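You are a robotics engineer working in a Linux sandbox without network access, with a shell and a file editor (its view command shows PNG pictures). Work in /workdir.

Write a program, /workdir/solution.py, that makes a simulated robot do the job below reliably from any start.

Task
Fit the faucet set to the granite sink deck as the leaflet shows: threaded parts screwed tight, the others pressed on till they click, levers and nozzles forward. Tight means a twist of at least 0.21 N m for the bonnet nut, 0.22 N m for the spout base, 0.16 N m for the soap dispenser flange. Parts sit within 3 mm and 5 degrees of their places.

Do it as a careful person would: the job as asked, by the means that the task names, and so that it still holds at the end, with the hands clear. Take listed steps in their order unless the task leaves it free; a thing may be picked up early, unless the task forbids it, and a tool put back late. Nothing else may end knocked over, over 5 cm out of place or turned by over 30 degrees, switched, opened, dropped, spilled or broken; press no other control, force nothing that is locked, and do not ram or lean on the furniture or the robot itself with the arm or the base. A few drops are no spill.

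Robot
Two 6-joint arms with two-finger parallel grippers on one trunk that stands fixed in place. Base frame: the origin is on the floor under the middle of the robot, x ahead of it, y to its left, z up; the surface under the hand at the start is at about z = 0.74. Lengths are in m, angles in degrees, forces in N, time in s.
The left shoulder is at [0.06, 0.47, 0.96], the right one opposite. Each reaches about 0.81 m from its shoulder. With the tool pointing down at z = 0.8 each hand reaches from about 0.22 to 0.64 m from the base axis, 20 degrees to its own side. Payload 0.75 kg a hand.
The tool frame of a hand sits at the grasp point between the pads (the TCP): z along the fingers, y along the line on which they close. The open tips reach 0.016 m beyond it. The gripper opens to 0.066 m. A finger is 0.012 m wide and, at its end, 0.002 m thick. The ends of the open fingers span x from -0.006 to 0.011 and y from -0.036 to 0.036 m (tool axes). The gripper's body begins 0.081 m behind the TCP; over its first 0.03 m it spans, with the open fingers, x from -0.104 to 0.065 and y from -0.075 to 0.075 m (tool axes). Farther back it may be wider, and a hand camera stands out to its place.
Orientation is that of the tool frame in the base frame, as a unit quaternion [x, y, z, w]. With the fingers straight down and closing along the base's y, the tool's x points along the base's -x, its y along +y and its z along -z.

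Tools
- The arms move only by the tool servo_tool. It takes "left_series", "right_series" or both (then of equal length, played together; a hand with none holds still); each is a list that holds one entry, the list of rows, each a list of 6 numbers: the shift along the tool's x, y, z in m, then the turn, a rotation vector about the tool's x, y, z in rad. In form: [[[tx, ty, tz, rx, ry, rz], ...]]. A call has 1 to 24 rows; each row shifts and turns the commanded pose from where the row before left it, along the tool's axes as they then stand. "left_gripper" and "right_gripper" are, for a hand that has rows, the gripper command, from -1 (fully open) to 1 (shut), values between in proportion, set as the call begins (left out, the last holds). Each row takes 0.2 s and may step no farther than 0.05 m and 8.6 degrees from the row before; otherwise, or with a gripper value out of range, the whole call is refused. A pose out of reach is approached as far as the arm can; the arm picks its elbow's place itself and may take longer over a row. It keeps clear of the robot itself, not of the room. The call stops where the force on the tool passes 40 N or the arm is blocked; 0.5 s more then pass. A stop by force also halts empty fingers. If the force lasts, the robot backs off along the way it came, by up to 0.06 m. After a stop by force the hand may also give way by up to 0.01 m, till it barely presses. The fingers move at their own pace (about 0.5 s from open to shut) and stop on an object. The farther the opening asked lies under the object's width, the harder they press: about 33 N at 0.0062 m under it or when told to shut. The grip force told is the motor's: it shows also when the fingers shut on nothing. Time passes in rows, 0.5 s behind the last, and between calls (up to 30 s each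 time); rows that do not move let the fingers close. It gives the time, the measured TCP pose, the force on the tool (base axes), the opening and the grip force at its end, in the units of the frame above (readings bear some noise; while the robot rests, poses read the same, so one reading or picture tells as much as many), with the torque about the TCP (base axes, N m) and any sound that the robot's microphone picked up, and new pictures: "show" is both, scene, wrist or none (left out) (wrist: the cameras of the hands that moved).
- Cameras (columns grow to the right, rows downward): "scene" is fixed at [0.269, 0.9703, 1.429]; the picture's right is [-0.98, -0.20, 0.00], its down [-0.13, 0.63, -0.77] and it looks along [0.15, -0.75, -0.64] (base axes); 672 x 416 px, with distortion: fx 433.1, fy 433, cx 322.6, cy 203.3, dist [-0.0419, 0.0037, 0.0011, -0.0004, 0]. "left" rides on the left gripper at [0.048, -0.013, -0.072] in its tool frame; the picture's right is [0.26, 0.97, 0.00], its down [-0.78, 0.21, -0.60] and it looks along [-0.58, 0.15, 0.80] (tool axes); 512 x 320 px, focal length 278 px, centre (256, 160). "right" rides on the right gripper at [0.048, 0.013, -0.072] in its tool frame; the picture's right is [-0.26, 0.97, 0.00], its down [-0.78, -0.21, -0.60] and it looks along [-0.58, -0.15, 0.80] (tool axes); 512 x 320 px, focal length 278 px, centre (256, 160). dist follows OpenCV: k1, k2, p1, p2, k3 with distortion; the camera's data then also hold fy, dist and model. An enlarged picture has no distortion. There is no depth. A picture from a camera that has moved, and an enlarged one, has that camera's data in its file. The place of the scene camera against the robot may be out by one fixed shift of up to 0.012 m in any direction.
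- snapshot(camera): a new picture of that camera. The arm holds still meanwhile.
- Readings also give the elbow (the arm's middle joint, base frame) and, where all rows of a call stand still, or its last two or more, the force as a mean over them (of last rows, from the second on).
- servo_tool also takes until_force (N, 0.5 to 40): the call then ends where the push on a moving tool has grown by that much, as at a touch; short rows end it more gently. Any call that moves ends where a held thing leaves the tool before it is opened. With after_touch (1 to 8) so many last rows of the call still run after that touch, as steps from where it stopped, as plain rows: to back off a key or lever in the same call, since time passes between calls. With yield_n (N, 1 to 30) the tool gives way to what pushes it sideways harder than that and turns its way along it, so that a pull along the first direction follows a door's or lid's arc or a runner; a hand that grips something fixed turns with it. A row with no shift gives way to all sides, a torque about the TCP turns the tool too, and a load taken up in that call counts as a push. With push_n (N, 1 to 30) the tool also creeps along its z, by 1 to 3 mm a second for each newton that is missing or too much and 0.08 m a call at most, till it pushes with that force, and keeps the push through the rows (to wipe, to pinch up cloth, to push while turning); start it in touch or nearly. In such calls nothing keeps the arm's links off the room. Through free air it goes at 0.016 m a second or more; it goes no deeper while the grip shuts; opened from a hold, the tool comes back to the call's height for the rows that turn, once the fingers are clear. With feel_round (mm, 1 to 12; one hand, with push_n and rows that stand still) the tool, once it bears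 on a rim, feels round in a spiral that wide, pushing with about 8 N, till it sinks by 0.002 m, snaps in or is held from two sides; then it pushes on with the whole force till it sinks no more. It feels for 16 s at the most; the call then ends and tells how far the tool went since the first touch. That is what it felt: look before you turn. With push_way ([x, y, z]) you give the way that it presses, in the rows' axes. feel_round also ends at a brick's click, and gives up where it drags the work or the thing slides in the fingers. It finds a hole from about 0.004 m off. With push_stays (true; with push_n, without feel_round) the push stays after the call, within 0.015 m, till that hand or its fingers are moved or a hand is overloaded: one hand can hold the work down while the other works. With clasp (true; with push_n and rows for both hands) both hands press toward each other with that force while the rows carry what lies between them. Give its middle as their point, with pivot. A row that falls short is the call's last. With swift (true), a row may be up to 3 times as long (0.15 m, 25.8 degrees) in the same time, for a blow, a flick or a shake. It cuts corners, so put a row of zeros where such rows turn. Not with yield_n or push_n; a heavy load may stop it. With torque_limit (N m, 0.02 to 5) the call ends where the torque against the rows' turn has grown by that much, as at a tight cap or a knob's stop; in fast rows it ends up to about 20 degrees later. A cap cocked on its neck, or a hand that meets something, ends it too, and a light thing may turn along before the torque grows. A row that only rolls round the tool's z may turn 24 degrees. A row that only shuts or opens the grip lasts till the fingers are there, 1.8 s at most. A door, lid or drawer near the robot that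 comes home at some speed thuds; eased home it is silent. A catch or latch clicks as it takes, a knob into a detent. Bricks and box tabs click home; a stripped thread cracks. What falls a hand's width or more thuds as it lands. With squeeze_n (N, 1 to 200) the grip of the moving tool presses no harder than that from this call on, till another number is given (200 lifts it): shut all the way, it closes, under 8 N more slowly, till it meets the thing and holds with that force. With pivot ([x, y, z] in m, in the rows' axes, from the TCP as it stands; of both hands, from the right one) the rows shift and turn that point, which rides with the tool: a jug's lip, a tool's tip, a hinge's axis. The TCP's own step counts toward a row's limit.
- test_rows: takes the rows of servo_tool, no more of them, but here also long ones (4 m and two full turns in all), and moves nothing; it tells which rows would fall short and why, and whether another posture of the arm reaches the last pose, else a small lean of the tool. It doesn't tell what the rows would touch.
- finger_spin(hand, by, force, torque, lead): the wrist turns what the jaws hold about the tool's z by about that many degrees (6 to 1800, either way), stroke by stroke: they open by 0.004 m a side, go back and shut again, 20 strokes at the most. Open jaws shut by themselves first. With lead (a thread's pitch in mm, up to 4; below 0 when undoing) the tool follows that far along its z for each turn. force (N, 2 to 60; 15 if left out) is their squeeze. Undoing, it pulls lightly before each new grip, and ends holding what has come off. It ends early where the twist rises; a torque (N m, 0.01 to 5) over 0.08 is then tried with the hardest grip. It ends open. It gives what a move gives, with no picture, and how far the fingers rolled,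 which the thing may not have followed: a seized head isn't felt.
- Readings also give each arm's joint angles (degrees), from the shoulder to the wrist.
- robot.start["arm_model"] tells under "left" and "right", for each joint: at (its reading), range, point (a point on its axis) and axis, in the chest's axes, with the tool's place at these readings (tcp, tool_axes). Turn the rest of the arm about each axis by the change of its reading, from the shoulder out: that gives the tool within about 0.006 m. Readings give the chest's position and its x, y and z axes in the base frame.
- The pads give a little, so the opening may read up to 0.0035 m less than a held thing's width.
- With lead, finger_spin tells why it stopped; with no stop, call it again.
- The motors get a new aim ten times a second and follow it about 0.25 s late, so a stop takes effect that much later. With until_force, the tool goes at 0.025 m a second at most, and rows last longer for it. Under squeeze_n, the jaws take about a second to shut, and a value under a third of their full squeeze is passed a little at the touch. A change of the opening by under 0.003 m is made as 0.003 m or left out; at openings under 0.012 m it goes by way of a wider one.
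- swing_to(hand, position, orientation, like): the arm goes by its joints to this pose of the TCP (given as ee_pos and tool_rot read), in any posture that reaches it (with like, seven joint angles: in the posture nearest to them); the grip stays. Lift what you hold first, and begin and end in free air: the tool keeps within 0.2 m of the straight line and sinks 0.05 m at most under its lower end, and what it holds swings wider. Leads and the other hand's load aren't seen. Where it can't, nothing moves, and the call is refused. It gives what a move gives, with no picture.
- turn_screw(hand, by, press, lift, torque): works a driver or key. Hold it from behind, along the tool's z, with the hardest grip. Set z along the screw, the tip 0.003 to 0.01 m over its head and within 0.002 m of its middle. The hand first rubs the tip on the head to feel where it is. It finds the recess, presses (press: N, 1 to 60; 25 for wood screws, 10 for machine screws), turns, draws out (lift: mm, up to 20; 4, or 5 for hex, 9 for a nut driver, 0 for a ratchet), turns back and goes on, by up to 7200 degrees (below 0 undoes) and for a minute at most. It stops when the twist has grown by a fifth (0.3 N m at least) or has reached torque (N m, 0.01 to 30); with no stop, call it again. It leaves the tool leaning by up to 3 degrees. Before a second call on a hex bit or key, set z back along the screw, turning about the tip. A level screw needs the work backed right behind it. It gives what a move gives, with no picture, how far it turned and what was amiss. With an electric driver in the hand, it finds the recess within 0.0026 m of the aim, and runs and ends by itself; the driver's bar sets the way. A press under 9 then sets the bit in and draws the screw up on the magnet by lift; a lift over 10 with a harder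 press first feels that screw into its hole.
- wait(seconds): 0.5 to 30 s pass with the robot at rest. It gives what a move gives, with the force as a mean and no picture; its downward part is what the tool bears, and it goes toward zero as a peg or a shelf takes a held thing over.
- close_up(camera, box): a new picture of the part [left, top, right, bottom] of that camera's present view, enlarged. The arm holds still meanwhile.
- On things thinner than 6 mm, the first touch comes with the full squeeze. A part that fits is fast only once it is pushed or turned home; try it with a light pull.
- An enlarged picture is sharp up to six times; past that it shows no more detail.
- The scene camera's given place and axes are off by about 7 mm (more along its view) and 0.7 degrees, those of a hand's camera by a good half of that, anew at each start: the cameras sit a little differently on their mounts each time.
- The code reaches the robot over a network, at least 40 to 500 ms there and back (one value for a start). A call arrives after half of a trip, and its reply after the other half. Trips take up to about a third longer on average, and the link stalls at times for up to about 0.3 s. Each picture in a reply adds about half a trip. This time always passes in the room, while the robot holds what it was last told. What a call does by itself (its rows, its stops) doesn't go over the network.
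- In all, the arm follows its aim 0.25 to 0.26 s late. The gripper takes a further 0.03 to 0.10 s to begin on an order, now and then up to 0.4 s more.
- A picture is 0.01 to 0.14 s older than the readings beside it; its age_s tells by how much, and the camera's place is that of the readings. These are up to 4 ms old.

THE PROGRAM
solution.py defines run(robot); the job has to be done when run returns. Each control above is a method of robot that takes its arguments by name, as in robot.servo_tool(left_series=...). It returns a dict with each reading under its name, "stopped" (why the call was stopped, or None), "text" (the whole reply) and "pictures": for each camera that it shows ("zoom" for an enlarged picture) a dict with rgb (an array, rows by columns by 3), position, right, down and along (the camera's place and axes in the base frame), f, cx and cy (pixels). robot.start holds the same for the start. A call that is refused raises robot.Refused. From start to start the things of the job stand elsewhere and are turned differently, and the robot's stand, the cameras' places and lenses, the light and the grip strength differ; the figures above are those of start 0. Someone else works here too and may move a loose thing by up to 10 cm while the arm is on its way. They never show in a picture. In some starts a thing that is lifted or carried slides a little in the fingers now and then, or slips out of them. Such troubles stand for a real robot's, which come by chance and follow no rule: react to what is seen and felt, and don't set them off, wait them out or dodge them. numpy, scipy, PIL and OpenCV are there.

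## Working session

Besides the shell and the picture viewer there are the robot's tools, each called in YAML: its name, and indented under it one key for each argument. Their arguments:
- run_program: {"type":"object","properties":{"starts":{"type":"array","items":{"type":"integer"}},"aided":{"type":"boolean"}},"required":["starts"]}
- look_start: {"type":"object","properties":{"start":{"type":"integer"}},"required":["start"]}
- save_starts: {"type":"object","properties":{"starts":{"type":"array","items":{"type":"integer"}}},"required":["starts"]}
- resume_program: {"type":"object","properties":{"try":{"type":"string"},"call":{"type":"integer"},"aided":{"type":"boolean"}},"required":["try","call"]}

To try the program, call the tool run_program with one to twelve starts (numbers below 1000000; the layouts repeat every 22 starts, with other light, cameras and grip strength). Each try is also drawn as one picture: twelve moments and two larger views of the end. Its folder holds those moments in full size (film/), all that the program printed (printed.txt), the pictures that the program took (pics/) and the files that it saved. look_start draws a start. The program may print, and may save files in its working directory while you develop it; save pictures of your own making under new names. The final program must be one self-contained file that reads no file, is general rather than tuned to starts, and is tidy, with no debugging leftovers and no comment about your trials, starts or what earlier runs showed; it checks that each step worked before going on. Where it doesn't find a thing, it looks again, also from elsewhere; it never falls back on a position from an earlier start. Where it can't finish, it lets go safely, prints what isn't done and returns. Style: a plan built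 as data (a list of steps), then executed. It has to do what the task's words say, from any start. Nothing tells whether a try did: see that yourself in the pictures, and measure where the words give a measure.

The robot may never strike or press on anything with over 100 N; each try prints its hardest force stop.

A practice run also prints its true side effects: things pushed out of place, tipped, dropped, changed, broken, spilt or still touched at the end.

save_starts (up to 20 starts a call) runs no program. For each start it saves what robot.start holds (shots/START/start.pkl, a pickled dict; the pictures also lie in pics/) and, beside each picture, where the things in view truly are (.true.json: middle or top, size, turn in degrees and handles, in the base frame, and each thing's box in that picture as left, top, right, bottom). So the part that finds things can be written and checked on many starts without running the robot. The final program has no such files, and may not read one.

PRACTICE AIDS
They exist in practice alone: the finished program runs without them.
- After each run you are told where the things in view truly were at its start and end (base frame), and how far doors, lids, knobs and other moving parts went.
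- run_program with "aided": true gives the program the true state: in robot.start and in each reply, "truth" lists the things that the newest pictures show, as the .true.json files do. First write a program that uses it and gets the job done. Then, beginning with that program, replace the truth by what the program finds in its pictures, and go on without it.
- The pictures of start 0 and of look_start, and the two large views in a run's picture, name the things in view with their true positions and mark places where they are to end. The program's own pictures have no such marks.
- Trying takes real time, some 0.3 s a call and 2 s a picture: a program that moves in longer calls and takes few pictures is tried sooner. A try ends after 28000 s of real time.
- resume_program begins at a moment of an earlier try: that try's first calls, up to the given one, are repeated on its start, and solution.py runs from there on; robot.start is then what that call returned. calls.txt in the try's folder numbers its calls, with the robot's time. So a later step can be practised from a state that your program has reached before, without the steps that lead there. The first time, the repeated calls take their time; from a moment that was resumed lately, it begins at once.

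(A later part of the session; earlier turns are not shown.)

```bash
cd /workdir && ls -la . src dev tmp | head -120 && wc -l src/*.py
```

```text
.:
total 44
drwxr-xr-x  9 agent agent 4096 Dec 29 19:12 .
drwxr-xr-x 22 root  root  4096 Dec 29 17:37 ..
drwxr-xr-x  3 agent agent 4096 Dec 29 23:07 dev
drwxr-xr-x  2 agent agent 4096 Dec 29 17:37 pics
drwxr-xr-x 34 agent agent 4096 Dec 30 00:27 runs
drwxr-xr-x 22 agent agent 4096 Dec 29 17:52 shots
-rw-r--r--  1 agent agent  298 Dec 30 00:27 solution.py
drwxr-xr-x  2 agent agent 4096 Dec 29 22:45 src
drwxr-xr-x  3 agent agent 4096 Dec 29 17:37 start0
drwxr-xr-x  2 agent agent 4096 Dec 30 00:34 tmp

dev:
total 72
drwxr-xr-x 3 agent agent 4096 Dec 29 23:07 .
drwxr-xr-x 9 agent agent 4096 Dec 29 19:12 ..
drwxr-xr-x 2 agent agent 4096 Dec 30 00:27 __pycache__
-rw-r--r-- 1 agent agent 5025 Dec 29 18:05 ba.py
-rw-r--r-- 1 agent agent 2372 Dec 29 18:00 base.py
-rw-r--r-- 1 agent agent 1141 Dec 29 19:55 draw.py
-rw-r--r-- 1 agent agent  338 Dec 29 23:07 ed.py
-rw-r--r-- 1 agent agent 7569 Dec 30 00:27 harness.py
-rw-r--r-- 1 agent agent 1226 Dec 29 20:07 joints.py
-rw-r--r-- 1 agent agent 1946 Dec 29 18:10 k2.py
-rw-r--r-- 1 agent agent 1079 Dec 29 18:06 kin.py
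-rw-r--r-- 1 agent agent 1192 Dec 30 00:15 lib.py
-rwxr-xr-x 1 agent agent  298 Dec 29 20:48 o.sh
-rw-r--r-- 1 agent agent 1498 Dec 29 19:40 rz.py
-rw-r--r-- 1 agent agent 1903 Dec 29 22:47 tune.py
-rw-r--r-- 1 agent agent 1161 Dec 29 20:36 world1.py

src:
total 112
drwxr-xr-x 2 agent agent  4096 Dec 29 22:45 .
drwxr-xr-x 9 agent agent  4096 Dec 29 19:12 ..
-rw-r--r-- 1 agent agent  2813 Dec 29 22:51 00_head.py
-rw-r--r-- 1 agent agent 11185 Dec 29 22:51 10_arm.py
-rw-r--r-- 1 agent agent 12042 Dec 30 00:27 15_shapes.py
-rw-r--r-- 1 agent agent 10270 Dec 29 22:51 20_view.py
-rw-r--r-- 1 agent agent    11 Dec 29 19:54 25_tmp.py
-rw-r--r-- 1 agent agent  7768 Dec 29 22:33 30_fit.py
-rw-r--r-- 1 agent agent  4368 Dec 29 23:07 40_scene.py
-rw-r--r-- 1 agent agent  7158 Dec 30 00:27 50_grasp.py
-rw-r--r-- 1 agent agent  6294 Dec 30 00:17 60_route.py
-rw-r--r-- 1 agent agent  8450 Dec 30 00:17 70_work.py
-rw-r--r-- 1 agent agent  2007 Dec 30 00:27 75_plan.py
-rw-r--r-- 1 agent agent  9232 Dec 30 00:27 80_fitter.py

tmp:
total 43900
drwxr-xr-x 2 agent agent     4096 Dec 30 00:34 .
drwxr-xr-x 9 agent agent     4096 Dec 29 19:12 ..
-rw-r--r-- 1 agent agent  1317001 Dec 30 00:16 a.png
-rw-r--r-- 1 agent agent      939 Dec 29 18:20 a.py
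-rw-r--r-- 1 agent agent     1304 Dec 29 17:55 cal0.py
-rw-r--r-- 1 agent agent     3173 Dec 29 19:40 cal10.pkl
-rw-r--r-- 1 agent agent      596 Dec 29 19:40 cal10.py
-rw-r--r-- 1 agent agent     3545 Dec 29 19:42 ext.py
-rw-r--r-- 1 agent agent     1533 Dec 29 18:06 fit.py
-rw-r--r-- 1 agent agent     2227 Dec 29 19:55 fit1.py
-rw-r--r-- 1 agent agent     1421 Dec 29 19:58 fr.py
-rw-r--r-- 1 agent agent  1971900 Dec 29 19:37 g.png
-rw-r--r-- 1 agent agent     1459 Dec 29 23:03 g2.py
-rw-r--r-- 1 agent agent      299 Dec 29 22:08 h.py
-rw-r--r-- 1 agent agent      766 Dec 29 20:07 j1.py
-rw-r--r-- 1 agent agent     1018 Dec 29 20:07 j2.py
-rw-r--r-- 1 agent agent      228 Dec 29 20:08 j3.py
-rw-r--r-- 1 agent agent      429 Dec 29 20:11 j4.py
-rw-r--r-- 1 agent agent      262 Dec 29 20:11 j5.py
-rw-r--r-- 1 agent agent     1396 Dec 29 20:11 j6.py
-rw-r--r-- 1 agent agent      342 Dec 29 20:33 j7.py
-rw-r--r-- 1 agent agent     2757 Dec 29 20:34 j8.py
-rw-r--r-- 1 agent agent      997 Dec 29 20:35 j9.py
-rw-r--r-- 1 agent agent      928 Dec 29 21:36 jj.py
-rw-r--r-- 1 agent agent      585 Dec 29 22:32 l1.py
-rw-r--r-- 1 agent agent     1055 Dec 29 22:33 l2.py
-rw-r--r-- 1 agent agent     1160 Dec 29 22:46 l3.py
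-rw-r--r-- 1 agent agent     1640 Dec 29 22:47 l4.py
-rw-r--r-- 1 agent agent      609 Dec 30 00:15 l5.py
-rw-r--r-- 1 agent agent     1566 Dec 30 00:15 l6.py
-rw-r--r-- 1 agent agent     3422 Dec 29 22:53 o1.txt
-rw-r--r-- 1 agent agent     1900 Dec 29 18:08 o2
-rw-r--r-- 1 agent agent     3422 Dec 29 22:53 o2.txt
-rw-r--r-- 1 agent agent      903 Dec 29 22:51 p1.py
-rw-r--r-- 1 agent agent     1486 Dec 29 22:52 p2.py
-rw-r--r-- 1 agent agent     1291 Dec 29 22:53 p3.py
-rw-r--r-- 1 agent agent     1554 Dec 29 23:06 p4.py
-rw-r--r-- 1 agent agent     3642 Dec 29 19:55 poses1.pkl
-rw-r--r-- 1 agent agent     2085 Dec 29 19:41 prof.py
-rw-r--r-- 1 agent agent     1519 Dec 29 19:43 prof2.py
-rw-r--r-- 1 agent agent      629 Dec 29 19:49 prof3.py
-rw-r--r-- 1 agent agent     1006 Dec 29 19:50 prof4.py
-rw-r--r-- 1 agent agent     2871 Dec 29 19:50 prof5.py
-rw-r--r-- 1 agent agent      790 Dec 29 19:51 prof6.py
-rw-r--r-- 1 agent agent     1843 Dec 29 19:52 prof7.py
-rw-r--r-- 1 agent agent      906 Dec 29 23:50 r1.py
-rw-r--r-- 1 agent agent     1077 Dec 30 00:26 s1.py
-rw-r--r-- 1 agent agent  2411580 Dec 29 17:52 scene0.png
-rw-r--r-- 1 agent agent  2449383 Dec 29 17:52 scene12.png
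-rw-r--r-- 1 agent agent   817739 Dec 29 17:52 scene18.png
-rw-r--r-- 1 agent agent  2493193 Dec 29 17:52 scene6.png
-rw-r--r-- 1 agent agent  3496805 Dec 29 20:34 ser.pkl
-rw-r--r-- 1 agent agent      517 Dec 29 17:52 sheet.py
-rw-r--r-- 1 agent agent      729 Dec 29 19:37 sheet10.py
-rw-r--r-- 1 agent agent 16021360 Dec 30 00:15 spr.pkl
-rw-r--r-- 1 agent agent      898 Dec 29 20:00 t.py
-rw-r--r-- 1 agent agent      313 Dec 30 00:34 tg.py
-rw-r--r-- 1 agent agent      410 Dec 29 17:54 tr.py
-rw-r--r-- 1 agent agent   573200 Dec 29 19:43 tr10.pkl
-rw-r--r-- 1 agent agent  2708392 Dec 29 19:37 z0.png
-rw-r--r-- 1 agent agent  2907372 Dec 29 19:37 z1.png
-rw-r--r-- 1 agent agent  2700713 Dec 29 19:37 z2.png
-rw-r--r-- 1 agent agent  2219122 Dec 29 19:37 z3.png
-rw-r--r-- 1 agent agent  2417272 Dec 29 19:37 z4.png
-rw-r--r-- 1 agent agent   218689 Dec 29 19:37 z5.png
   95 src/00_head.py
  223 src/10_arm.py
  193 src/15_shapes.py
  188 src/20_view.py
    1 src/25_tmp.py
  135 src/30_fit.py
   90 src/40_scene.py
  138 src/50_grasp.py
  120 src/60_route.py
  180 src/70_work.py
   46 src/75_plan.py
  177 src/80_fitter.py
 1586 total
```

```bash
cd /workdir && cat src/00_head.py src/10_arm.py src/15_shapes.py
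```

```text
"""Fits the faucet set to the granite sink deck.

The robot first calibrates both arms and hand cameras from overlapping pictures of the table, and finds
the deck and the parts by matching shape models to those pictures. It then works through PLAN. Each part
is looked at again, grasped with a tool tilt that can reach its station, measured in the fingers, pressed
or screwed home, and checked. Lengths are in m and angles in rad, unless a name says otherwise.
"""
import copy
import itertools
import math
from dataclasses import dataclass, field

import cv2
import numpy as np
from scipy import ndimage
from scipy.optimize import linear_sum_assignment
from scipy.spatial import ConvexHull
from scipy.spatial.transform import Rotation

MM = 0.001
DEG = math.pi / 180
UP = np.array([0.0, 0.0, 1.0])


class Failed(Exception):
    """A step did not work."""


class Lost(Failed):
    """A thing is not where it was last seen."""


# ---------------------------------------------------------------- poses (4 x 4 matrices)

def turn(axis, angle):
    """Pose that turns about x (0), y (1) or z (2); the angle may be an array."""
    angle = np.asarray(angle, float)
    pose = np.broadcast_to(np.eye(4), angle.shape + (4, 4)).copy()
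    i, j = (axis + 1) % 3, (axis + 2) % 3
    pose[..., i, i] = pose[..., j, j] = np.cos(angle)
    pose[..., j, i] = np.sin(angle)
    pose[..., i, j] = -np.sin(angle)
    return pose


def shift(x=0.0, y=0.0, z=0.0):
    offset = np.stack(np.broadcast_arrays(x, y, z), -1)
    pose = np.broadcast_to(np.eye(4), offset.shape[:-1] + (4, 4)).copy()
    pose[..., :3, 3] = offset
    return pose


def from_step(step):
    """Pose from six numbers: a shift and a rotation vector."""
    step = np.asarray(step)
    pose = shift(step[..., 0], step[..., 1], step[..., 2])
    pose[..., :3, :3] = Rotation.from_rotvec(step[..., 3:]).as_matrix()
    return pose


def to_step(pose):
    return np.r_[pose[:3, 3], Rotation.from_matrix(pose[:3, :3]).as_rotvec()]


def inverse(pose):
    return np.linalg.inv(pose)


def apply(pose, points):
    return points @ np.swapaxes(pose[..., :3, :3], -1, -2) + pose[..., None, :3, 3]


def unit(vectors):
    return vectors / np.maximum(np.linalg.norm(vectors, axis=-1, keepdims=True), 1e-12)


def thinned(points, spacing):
    return points[np.unique(np.floor(points / spacing), axis=0, return_index=True)[1]]


def wrap(angle, period=2 * math.pi):
    return (angle + period / 2) % period - period / 2


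def heading(pose):
    return math.atan2(pose[1, 0], pose[0, 0])


def angle_between(a, b):
    return math.acos(np.clip(unit(a) @ unit(b), -1, 1))


def hand_down(yaw, tilt):
    """Tool orientation: fingers down, then leaning by tilt so that they point along the bearing yaw."""
    return turn(2, yaw) @ turn(1, math.pi - np.asarray(tilt))
# ---------------------------------------------------------------- arms

GRIP_OPEN = 0.066
STILL = [0.0] * 6
# How far a joint stays behind its command: by friction, by friction for each N m of load, and by sagging under it.
FRICTION = np.array([0.13, 0.43, 0.33, 0.1, 0.17, 0.17]) * DEG
FRICTION_BY_LOAD = np.array([0, 0.085, 0, 0, 0, 0]) * DEG
SAG = np.array([0, 0.18, 0.09, 0.5, 0.5, 0]) * DEG
REVERSAL = np.array([0.3, 0.08, 0.3, 0.3, 0.3, 0.3]) * DEG
STIFFNESS = np.array([155, 250, 330, 50, 100, 20])


class Arm:
    """One arm. Joint vectors are true angles: the readings plus the calibrated offsets and sag."""

    def __init__(self, robot, name):
        self.robot, self.name = robot, name
        self.side = 1 if name == "left" else -1
        model = robot.start["arm_model"][name]
        self.used = [i for i, (low, high) in enumerate(model["range"]) if high > low]
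        self.signs = np.array([-self.side, 1, 1, -self.side, 1, -self.side])
        self.limits = np.radians(model["range"])[self.used] + np.array([5, -5]) * DEG
        shoulder, elbow, wrist = np.array(model["point"])[self.used][[1, 2, 4]]
        self.shoulder = shoulder + robot.start["chest position"]
        self.upper = np.linalg.norm(elbow - shoulder)
        self.fore = np.linalg.norm(wrist - elbow)
        self.hand = np.linalg.norm(model["tcp"] - wrist)
        self.crank = angle_between(elbow - shoulder, UP) - model["at"][self.used[1]] * DEG
        self.errors = np.zeros(len(ERROR_SPREAD))
        self.note(robot.start)
        self.goal, self.way, self.trim, self.push = self.q, np.zeros(6), np.zeros(3), 0.0
        self.aim, self.aim_known, self.cut_short = self.aim_for(self.goal), False, False
        self.grip, self.clicks = -1.0, 0
        self.sample = View(self, robot.start["pictures"][name])

    # -- kinematics

    def chain(self, q):
        """Frames of the six joints and of the tool; q may be an array of joint vectors."""
        q = np.moveaxis(np.asarray(q), -1, 0)
        base = shift(*self.shoulder) @ turn(2, q[0])
        upper = base @ turn(1, q[1])
        elbow = upper @ shift(self.upper * math.sin(self.crank), 0, self.upper * math.cos(self.crank)) @ turn(1, q[2])
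        fore = elbow @ shift(z=self.fore) @ turn(2, q[3])
        wrist = fore @ turn(1, q[4])
        roll = wrist @ turn(2, q[5])
        return base, upper, elbow, fore, wrist, roll, roll @ shift(z=self.hand)

    def solve(self, tool, near=None):
        """Joint angles for tool poses (NaN where out of reach), with the wrist posture closest to near."""
        wrist = tool[..., :3, 3] - self.hand * tool[..., :3, 2] - self.shoulder
        cosine = ((wrist ** 2).sum(-1) - self.upper ** 2 - self.fore ** 2) / (2 * self.upper * self.fore)
        bend = np.arccos(np.where(np.abs(cosine) <= 1, cosine, np.nan))
        bearing = np.arctan2(wrist[..., 1], wrist[..., 0])
        lean = (np.arctan2(np.hypot(wrist[..., 0], wrist[..., 1]), wrist[..., 2])
                - np.arctan2(self.fore * np.sin(bend), self.upper + self.fore * np.cos(bend)))
        rest = turn(1, -lean - bend) @ turn(2, -bearing) @ tool
        q = np.stack([bearing, lean - self.crank, bend + self.crank, np.arctan2(rest[..., 1, 2], rest[..., 0, 2]),
                      np.arccos(np.clip(rest[..., 2, 2], -1, 1)), np.arctan2(rest[..., 2, 1], -rest[..., 2, 0])], -1)
        flipped = wrap(q * [1, 1, 1, 1, -1, 1] + [0, 0, 0, math.pi, 0, math.pi])
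        if near is None:
            flip = np.abs(q[..., 3]) > 115 * DEG
        else:
            flip = np.abs(wrap(flipped - near)[..., 3]) < np.abs(wrap(q - near)[..., 3])
        return np.where(flip[..., None], flipped, q)

    def comfortable(self, q):
        """Within the joint limits, and away from the stretched elbow and the straight wrist."""
        inside = ((q > self.limits[:, 0]) & (q < self.limits[:, 1])).all(-1)
        return inside & (q[..., 2] > self.crank + 18 * DEG) & (q[..., 2] < 155 * DEG) & (np.abs(q[..., 4]) > 14 * DEG)

    def axes(self, q):
        frames = self.chain(q)
        return (np.array([frame[:3, 3] for frame in frames[:6]]),
                np.array([frame[:3, k] for frame, k in zip(frames, (2, 1, 1, 2, 1, 2))]), frames[-1])

    def levers(self, q):
        """How far the tool sinks for a unit turn of each joint."""
        pivots, axes, tool = self.axes(q)
        return -np.cross(axes, tool[:3, 3] - pivots)[:, 2]

    def loads(self, q):
        """Rough torque of the arm's own weight on each joint (N m)."""
        pivots, axes, tool = self.axes(q)
        weights = [(1, (pivots[1] + pivots[2]) / 2, 8.0), (2, (pivots[2] + pivots[4]) / 2, 8.0),
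                   (5, pivots[4] + 0.09 * tool[:3, 2] - 0.01 * tool[:3, 0], 9.0)]
        return np.array([sum(axes[j] @ np.cross(middle - pivots[j], -weight * UP)
                             for link, middle, weight in weights if link >= j) for j in range(6)])

    def reading_error(self, read):
        loads = self.loads(read)
        return self.errors[:6] + self.errors[6:12] * loads + self.errors[12:18] * np.tanh(loads / 0.05)

    @property
    def q(self):
        return self.read + self.reading_error(self.read)

    @property
    def pose(self):
        return self.chain(self.q)[-1]

    @property
    def target(self):
        """The pose at which the tool is meant to be."""
        return self.chain(self.goal)[-1]

    @property
    def give(self):
        """How far the tool yields upward for each newton."""
        return (self.levers(self.goal) ** 2 / STIFFNESS).sum()

    # -- motion

    def note(self, reply):
        """Takes over the readings of a reply."""
        self.reply = reply
        tool = shift(*reply[self.name + "_ee_pos"])
        tool[:3, :3] = Rotation.from_quat(reply[self.name + "_tool_rot"]).as_matrix()
        coarse = np.radians(reply[self.name + "_joint angles"])[self.used] * self.signs
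        pivots, axes, rough = self.axes(coarse)
        moves = np.cross(axes, rough[:3, 3] - pivots).T
        self.read = coarse + moves.T @ np.linalg.solve(moves @ moves.T + 0.01 * np.eye(3), tool[:3, 3] - rough[:3, 3])
        self.force = np.array(reply.get(self.name + "_mean force", reply[self.name + "_wrist_force"]))
        self.torque = np.array(reply[self.name + "_torque"])
        self.gap = reply[self.name + "_finger_gap"]
        return reply

    def aim_for(self, q):
        """The pose to command so that the soft joints, moving their present way, get to q."""
        loads = self.loads(q)
        lead = (FRICTION + FRICTION_BY_LOAD * np.abs(loads)) * self.way - SAG * loads
        lead += self.levers(q) * self.push / STIFFNESS
        return shift(*self.trim) @ self.chain(q - self.reading_error(q - self.errors[:6]) + lead)[-1]

    def call(self, rows, **options):
        """One servo call. If it is cut short, the robot's command goes on from the measured pose."""
        reply = self.note(self.robot.servo_tool(**{self.name + "_series": [rows], self.name + "_gripper": self.grip}, **options))
        sounds = reply.get("heard") or ""
        self.clicks += sounds.count("snap") + sounds.count("click") - sounds.count("pop")
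        self.cut_short = bool(reply["stopped"]) or "out of reach" in reply["text"]
        if self.cut_short:
            self.goal, self.aim, self.aim_known, self.push = self.q, self.chain(self.read)[-1], False, 0.0
        return reply

    def play(self, path, rest=2, show="none", **options):
        """Moves through joint vectors that lie close together, one row for each."""
        rows = []
        for q in path:
            self.way = np.clip(self.way + (q - self.goal) / REVERSAL, -1, 1)
            if self.push:
                self.way[1:3] = 1
            self.goal, aim = q, self.aim_for(q)
            step = to_step(inverse(self.aim) @ aim)
            count = int(max(np.linalg.norm(step[:3]) / 0.048, np.linalg.norm(step[3:]) / (8.4 * DEG))) + 1
            poses = [from_step(step * k / count) for k in range(count + 1)]
            rows += [to_step(inverse(a) @ b).tolist() for a, b in zip(poses, poses[1:])]
            self.aim = aim
        rows += [STILL] * rest
        for first in range(-(-len(rows) % 24), len(rows), 24):
            self.call(rows[max(first, 0):first + 24], show=show if first + 24 == len(rows) else "none", **options)
            if self.cut_short:
                break
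        return self.reply

    def legs(self, vias, pace=1.0):
        """Joint vectors from the present goal through the vias, about a row apart."""
        path = [self.goal]
        for q in vias:
            tools = self.chain(np.linspace(path[-1], q, 9))[-1]
            steps = np.array([to_step(step) for step in inverse(tools[:-1]) @ tools[1:]])
            rows = max(np.linalg.norm(steps[:, :3], axis=1).max() / 0.04, np.linalg.norm(steps[:, 3:], axis=1).max() / (7.5 * DEG))
            path += list(np.linspace(path[-1], q, int(8 * rows / pace) + 2)[1:])
        return path[1:]

    def through(self, tools):
        """Joint vectors for a series of tool poses."""
        path = [self.goal]
        for tool in tools:
            path.append(self.solve(tool, path[-1]))
        if np.isnan(path).any():
            raise Failed("out of reach")
        return path[1:]

    def glide(self, tool, step=0.012, **options):
        """Moves the tool in a straight line."""
        start = self.target
        change = to_step(inverse(start) @ tool)
        count = int(max(np.linalg.norm(change[:3]), np.linalg.norm(change[3:]) * 0.15) / step) + 1
        return self.play(self.through([start @ from_step(change * (k + 1) / count) for k in range(count)]), **options)

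    def learn_trim(self, gain=(0.7, 0.7, 0.7)):
        """Corrects the following commands by what the arm now falls short of its goal."""
        self.trim = self.trim + np.multiply(gain, (self.target - self.pose)[:3, 3])

    def approach(self, tool, way, **options):
        """Comes up to a pose along a way, with stops at which the aim is corrected."""
        for distance in (0.016, 0.006):
            self.glide(shift(*-distance * way) @ tool, step=0.008)
            self.learn_trim()
        return self.glide(tool, step=0.004, **options)

    def swing(self, q):
        """Goes to q by the joints, which also makes the commanded pose known again."""
        self.trim, self.push = np.zeros(3), 0.0
        aim = self.aim_for(q)
        like = np.zeros(7)
        like[self.used] = np.degrees(q * self.signs)
        self.note(self.robot.swing_to(hand=self.name, position=aim[:3, 3].tolist(), like=like.tolist(),
                                      orientation=Rotation.from_matrix(aim[:3, :3]).as_quat().tolist()))
        self.goal, self.aim, self.aim_known = q, aim, True

    def set_gap(self, gap):
        self.grip = float(np.clip(1 - 2 * gap / GRIP_OPEN, -1, 1))

    def fingers(self, gap, **options):
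        self.set_gap(gap)
        return self.call([STILL] * 2, **options)

    def view(self):
        """The picture that came with the last move, or a new one."""
        if self.name not in self.reply["pictures"]:
            self.call([STILL], show="wrist")
        return View(self, self.reply["pictures"][self.name])
# ---------------------------------------------------------------- shape models

def lathe(*profile, sides=48, pose=np.eye(4)):
    """Rings of a body of revolution (a prism, with few sides) and the finish between each two of them.

    The profile lists (radius, height) in mm, outward from the bottom and then up. A word among
    them names the finish from there on.
    """
    corners, finishes, finish = [], [], None
    for item in profile:
        if isinstance(item, str):
            finish = item
        else:
            corners.append(item)
            finishes.append(finish)
    radius, height = np.array(corners, float).T[..., None] * MM
    angles = (np.arange(sides) + 0.5) * 2 * math.pi / sides
    radius = radius / (math.cos(math.pi / sides) if sides < 8 else 1)
    return apply(pose, np.stack([radius * np.cos(angles), radius * np.sin(angles), height + 0 * angles], -1)), finishes[1:]


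def block(finish, x, y, z):
    """A box between the given limits (mm)."""
    stretch = np.diag([(x[1] - x[0]) / 2, (y[1] - y[0]) / 2, 1, 1])
    return lathe(finish, (0, z[0]), (1, z[0]), (1, z[1]), (0, z[1]), sides=4,
                 pose=shift(np.mean(x) * MM, np.mean(y) * MM) @ stretch)


def tube(finish, radius, path):
    """A round tube along a path of (x, z) in mm."""
    path = np.array(path, float)
    along = np.gradient(path, axis=0)
    frames = shift(path[:, 0] * MM, 0, path[:, 1] * MM) @ turn(1, np.arctan2(along[:, 0], along[:, 1]))
    rings = apply(frames, lathe(finish, (radius, 0))[0][0])
    ends = np.broadcast_to(frames[[0, -1], None, :3, 3], rings[:2].shape)
    return np.concatenate([ends[:1], rings, ends[1:]]), [finish] * (len(path) + 1)


def sideways(height, rise=0.0):
    """Pose for a branch that leaves the axis forward at a height (mm), rising by so many degrees."""
    return shift(z=height * MM) @ turn(1, (90 - rise) * DEG)


class Shape:
    """Edges, surface and volume of a thing made of several solids."""

    def __init__(self, *solids):
        corners = np.vstack([rings.reshape(-1, 3) for rings, _ in solids])
        self.low, self.high = corners.min(0), corners.max(0)
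        self.middle, self.radius = (self.low + self.high) / 2, np.linalg.norm(self.high - self.low) / 2
        self.cell = max(0.8 * MM, self.radius / 110)
        self.spacing = 1.6 * self.cell
        edges, faces = [], []
        for rings, finishes in solids:
            after, finishes = np.roll(rings, -1, 1), np.array(finishes)
            normals = unit(np.cross(after[1:] - rings[:-1], rings[1:] - after[:-1]))
            painted = finishes[1:] != finishes[:-1]
            for k in range(len(finishes)):
                edges.append(self.sample_edges(rings[k], rings[k + 1], normals[k], np.roll(normals[k], 1, 0), False))
                faces.append(self.sample_faces(rings[k:k + 2], after[k:k + 2], normals[k], finishes[k]))
                if k:
                    edges.append(self.sample_edges(rings[k], after[k], normals[k - 1], normals[k], painted[k - 1]))
        self.points, self.tangents, self.sides, self.sharp = map(np.concatenate, zip(*edges))
        surface, normals, finishes = map(np.concatenate, zip(*faces))
        cells = self.cells(surface)
        self.solid = np.zeros(cells.max(0) + 2, bool)
        self.solid[tuple(cells.T)] = True
        self.solid = ndimage.binary_fill_holes(self.solid)
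        kept = np.unique(cells // 2, axis=0, return_index=True)[1]
        self.surface, self.normals, self.finishes = surface[kept], normals[kept], finishes[kept]
        self.sparse = thinned(self.surface, 6 * MM)

    def sample_edges(self, starts, ends, one_side, other_side, painted):
        """Points along mesh edges, their directions, the normals on both sides, and which are always drawn."""
        steps = np.linalg.norm(ends - starts, axis=1) / self.spacing
        joined = np.allclose(starts[1:], ends[:-1])
        counts = np.diff(np.rint(np.cumsum(steps)), prepend=0) if joined else np.ceil(steps - 0.3)
        edge = np.repeat(np.arange(len(starts)), counts.astype(int))
        share = (np.arange(len(edge)) - np.searchsorted(edge, edge) + 0.5) / counts[edge]
        sharp = painted | ((one_side * other_side).sum(1) < math.cos(22 * DEG))
        return (starts[edge] + share[:, None] * (ends - starts)[edge], unit(ends - starts)[edge],
                np.stack([one_side, other_side], 1)[edge], sharp[edge])

    def sample_faces(self, firsts, seconds, normals, finish):
        def shares(lengths):
            return np.linspace(0, 1, int(np.linalg.norm(lengths, axis=-1).max() / self.cell * 1.2) + 2)[:, None, None, None]

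        rims = firsts + shares(seconds - firsts) * (seconds - firsts)
        points = rims[:, 0] + shares(rims[:, 1] - rims[:, 0]) * (rims[:, 1] - rims[:, 0])
        return points.reshape(-1, 3), np.broadcast_to(normals, points.shape).reshape(-1, 3), np.full(points.size // 3, finish)

    def cells(self, points):
        return np.floor((points - self.low) / self.cell + 1.5).astype(int)

    def hides(self, points, eye):
        """Which of the points lie behind or in this shape, as seen from the eye (all in its own frame)."""
        ways = eye - points + 1e-9
        limits = np.sort((np.array([self.low, self.high])[:, None] - points) / ways, 0)
        enter, leave = np.maximum(limits[0].max(1), 0), np.minimum(limits[1].min(1), 1)
        hidden = enter < leave
        shares = np.linspace(enter[hidden], leave[hidden], 40)[..., None]
        cells = self.cells(points[hidden] + shares * ways[hidden])
        hidden[hidden] = self.solid[cells[..., 0], cells[..., 1], cells[..., 2]].any(0)
        return hidden

    def outline(self, eye):
        """Indices of the edge points that are seen as edges from the eye."""
        facing = (self.sides @ unit(eye - self.points)[..., None])[..., 0] > 0
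        drawn = np.flatnonzero(np.where(self.sharp, facing.any(1), facing[:, 0] != facing[:, 1]))
        return drawn[~self.hides(self.points[drawn] + 1.6 * self.cell * unit(self.sides[drawn].sum(1)), eye)]


class Group:
    """Several (shape, pose) that are matched to pictures as one."""

    def __init__(self, members):
        self.members = members
        self.points = np.vstack([apply(pose, shape.points) for shape, pose in members])
        self.tangents = np.vstack([shape.tangents @ pose[:3, :3].T for shape, pose in members])
        self.firsts = np.cumsum([0] + [len(shape.points) for shape, _ in members])
        self.middle = (self.points.min(0) + self.points.max(0)) / 2

    def outline(self, eye):
        eyes = [apply(inverse(pose), eye[None])[0] for _, pose in self.members]
        drawn = np.concatenate([first + shape.outline(local) for first, (shape, _), local in zip(self.firsts, self.members, eyes)])
        for first, last, (shape, pose), local in zip(self.firsts, self.firsts[1:], self.members, eyes):
            points = self.points[drawn] + 3 * shape.cell * unit(eye - self.points[drawn])
            drawn = drawn[((drawn >= first) & (drawn < last)) | ~shape.hides(apply(inverse(pose), points), local)]
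        return drawn


def cartridge(colour):
    return Shape(lathe(colour, (0, 0), (6.8, 0), (8, 2), (8, 21), "brass", (11.5, 21), (11.5, 24), (6.3, 24), colour,
                       (6.3, 34.3), (5.2, 36), (4, 36), "brass", (4, 54.6), (2.9, 56), (0, 56)))


def lever(colour):
    return Shape(lathe("chrome", (0, 18), (4.5, 18), (4.5, 0), (15, 0), (15, 4.6), (14, 7.9), colour, (13.9, 12.3), "chrome",
                       (13.5, 30.2), (12, 32), (4.5, 32), (4.5, 23), (0, 23)),
                 lathe("chrome", (0, 10), (6, 10), (6, 16), (4.6, 22), "white", (6.4, 58), (2.2, 65), (0, 65), pose=sideways(21)))


def button(colour):
    return Shape(lathe(colour, (0, 0), (3, 0), (4, 1.5), (4, 8), (11, 8), (11, 16.2), (9.8, 17.6), (0, 19)))


def stud(radius, height, ring=None):
    foot = [ring, (0, 0), (15.8, 0), (15.8, 1), (radius, 1), "brass"] if ring else ["brass", (0, 0), (radius, 0)]
    return Shape(lathe(*foot, (radius, height - 1.6), (radius - 0.9, height), (radius - 3, height), (radius - 3, 2), (0, 2)))


def build_shapes():
    """All shapes stand on z = 0 with levers and nozzles along +x; the deck has its top at z = 0."""
    bend = [(55 - 55 * math.cos(angle), 132.5 + 55 * math.sin(angle)) for angle in np.linspace(0, math.pi, 19)]
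    grooves = [item for z in (13, 18, 23) for item in ((20.5, z), "black", (20.5, z + 2), "chrome")]
    return {
        "deck": Shape(block("stone", (-45, 45), (-240, 240), (-30, 0)), block("stone", (-55, 55), (-178, -142), (-68, -30)),
                      block("stone", (-55, 55), (142, 178), (-68, -30))),
        "air gap body": Shape(lathe("white", (0, 0), (15, 0), (15, 32), (13.8, 34), (11.8, 34), (11.8, 20), (5.1, 20),
                                    (5.1, 32), (3.4, 32), (3.4, 20), (0, 20))),
        "hot valve": stud(12, 22, "red"), "cold valve": stud(12, 22, "blue"), "spout stud": stud(13, 25), "soap stud": stud(10, 15),
        "sprayer hole": Shape(lathe("stone", (17, 0), (15, 0), (15, -30), (17, -30))),
        "tray": Shape(block("wood", (-124, 124), (-48, 48), (0, 38))),
        "stand": Shape(block("wood", (-124, 124), (-43.5, 43.5), (0, 38))),
        "gasket": Shape(lathe("black", (20, 0), (26, 0), (26, 3), (14, 3), (14, 0), (20, 0))),
        "red cartridge": cartridge("red"), "blue cartridge": cartridge("blue"),
        "hot lever": lever("red"), "cold lever": lever("blue"), "red button": button("red"), "blue button": button("blue"),
        "spout base": Shape(lathe("chrome", (13.5, 12), (13.5, 0), (26, 0), (26, 3.6), (20, 9), (18, 11.5), (18, 33.7), (15.1, 40),
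                                  (11.6, 40), (10, 37.5), (10, 26), (13.5, 26), (13.5, 12))),
        "nut": Shape(lathe("brass", (12, 0), (16, 0), (16, 14.5), (14.5, 16), (9, 16), sides=6),
                     lathe("brass", (12, 16), (7, 16), (7, 12), (13, 12), (13, 0), (14, 0))),
        "escutcheon": Shape(lathe("chrome", (20, 15), (20, 0), (25.8, 0), (25.8, 2.6), (23.1, 6), (22.5, 29), (18, 35.8), (7, 36),
                                  (7, 32.4), (20, 28), (20, 15))),
        "cap": Shape(lathe("white", (0, 12), (15.7, 12), (15.7, 0), (17.7, 0), (17.7, 14.8), (16.7, 16), (0, 16))),
        "cover": Shape(lathe("chrome", (0, 50), (18.5, 50), (18.5, 0), (20.5, 0), *grooves, (20.5, 51), (19.8, 53.4), (18.2, 55.2),
                             (16, 56.4), (9, 57.7), (0, 58))),
        "flange": Shape(lathe("chrome", (10.5, 8), (10.5, 0), (21, 0), (21, 2.8), (16.3, 7.4), (15, 21.8), (12.9, 24), (7.7, 24),
                              (6.7, 22), (6.7, 16), (10.5, 16), (10.5, 8))),
        "holder": Shape(lathe("black", (10.5, 20), (10.5, 0), (12, 0), (14, 2.5), (14, 14), (21.7, 14), (21.7, 17), (17, 21), (15.4, 40),
                              (11.7, 40), (10.7, 38), (10.5, 20))),
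        "pump": Shape(lathe("white", (0, 0), (2.6, 0), (2.6, 16), (6, 22), (6, 52), (11, 52), (11, 61), (3.5, 61), (3.5, 77),
                            (2.6, 78), (0, 78))),
        "pump head": Shape(lathe("chrome", (0, 12), (4, 12), (4, 0), (11.5, 0), (11.5, 20), (9.8, 21.7), (0, 22.5)),
                           tube("chrome", 3.4, [(9, 17), (40, 18.6), (43.5, 18.8), (46, 17.8), (53.5, 13.5)])),
        "sprayer": Shape(lathe("black", (0, 0), (8, 0), (10, 3), (10, 30), "chrome", (13, 30), (12.2, 50), (13.3, 76), (13.4, 109),
                               (11, 110), (0, 111)),
                         lathe("chrome", (0, 0), (9, 0), (15.1, 29.5), (13.2, 29.5), "black", (13.2, 30.5), (0, 30.5),
                               pose=sideways(97, -7)),
                         block("black", (-18, -10), (-5.5, 5.5), (61, 106))),
        "spout": Shape(lathe("brass", (0, 0), (7.5, 0), (9, 2.5), (9, 30), "chrome", (13.4, 30), (13.4, 36), (10, 41), (0, 41)),
                       tube("chrome", 10, [(0, 39), (0, 123.5), *bend, (110, 123.5), (110, 119)]),
                       lathe("chrome", (0, 105), (11.4, 105), (11.4, 122), (0, 122), pose=shift(x=110 * MM))),
    }
```

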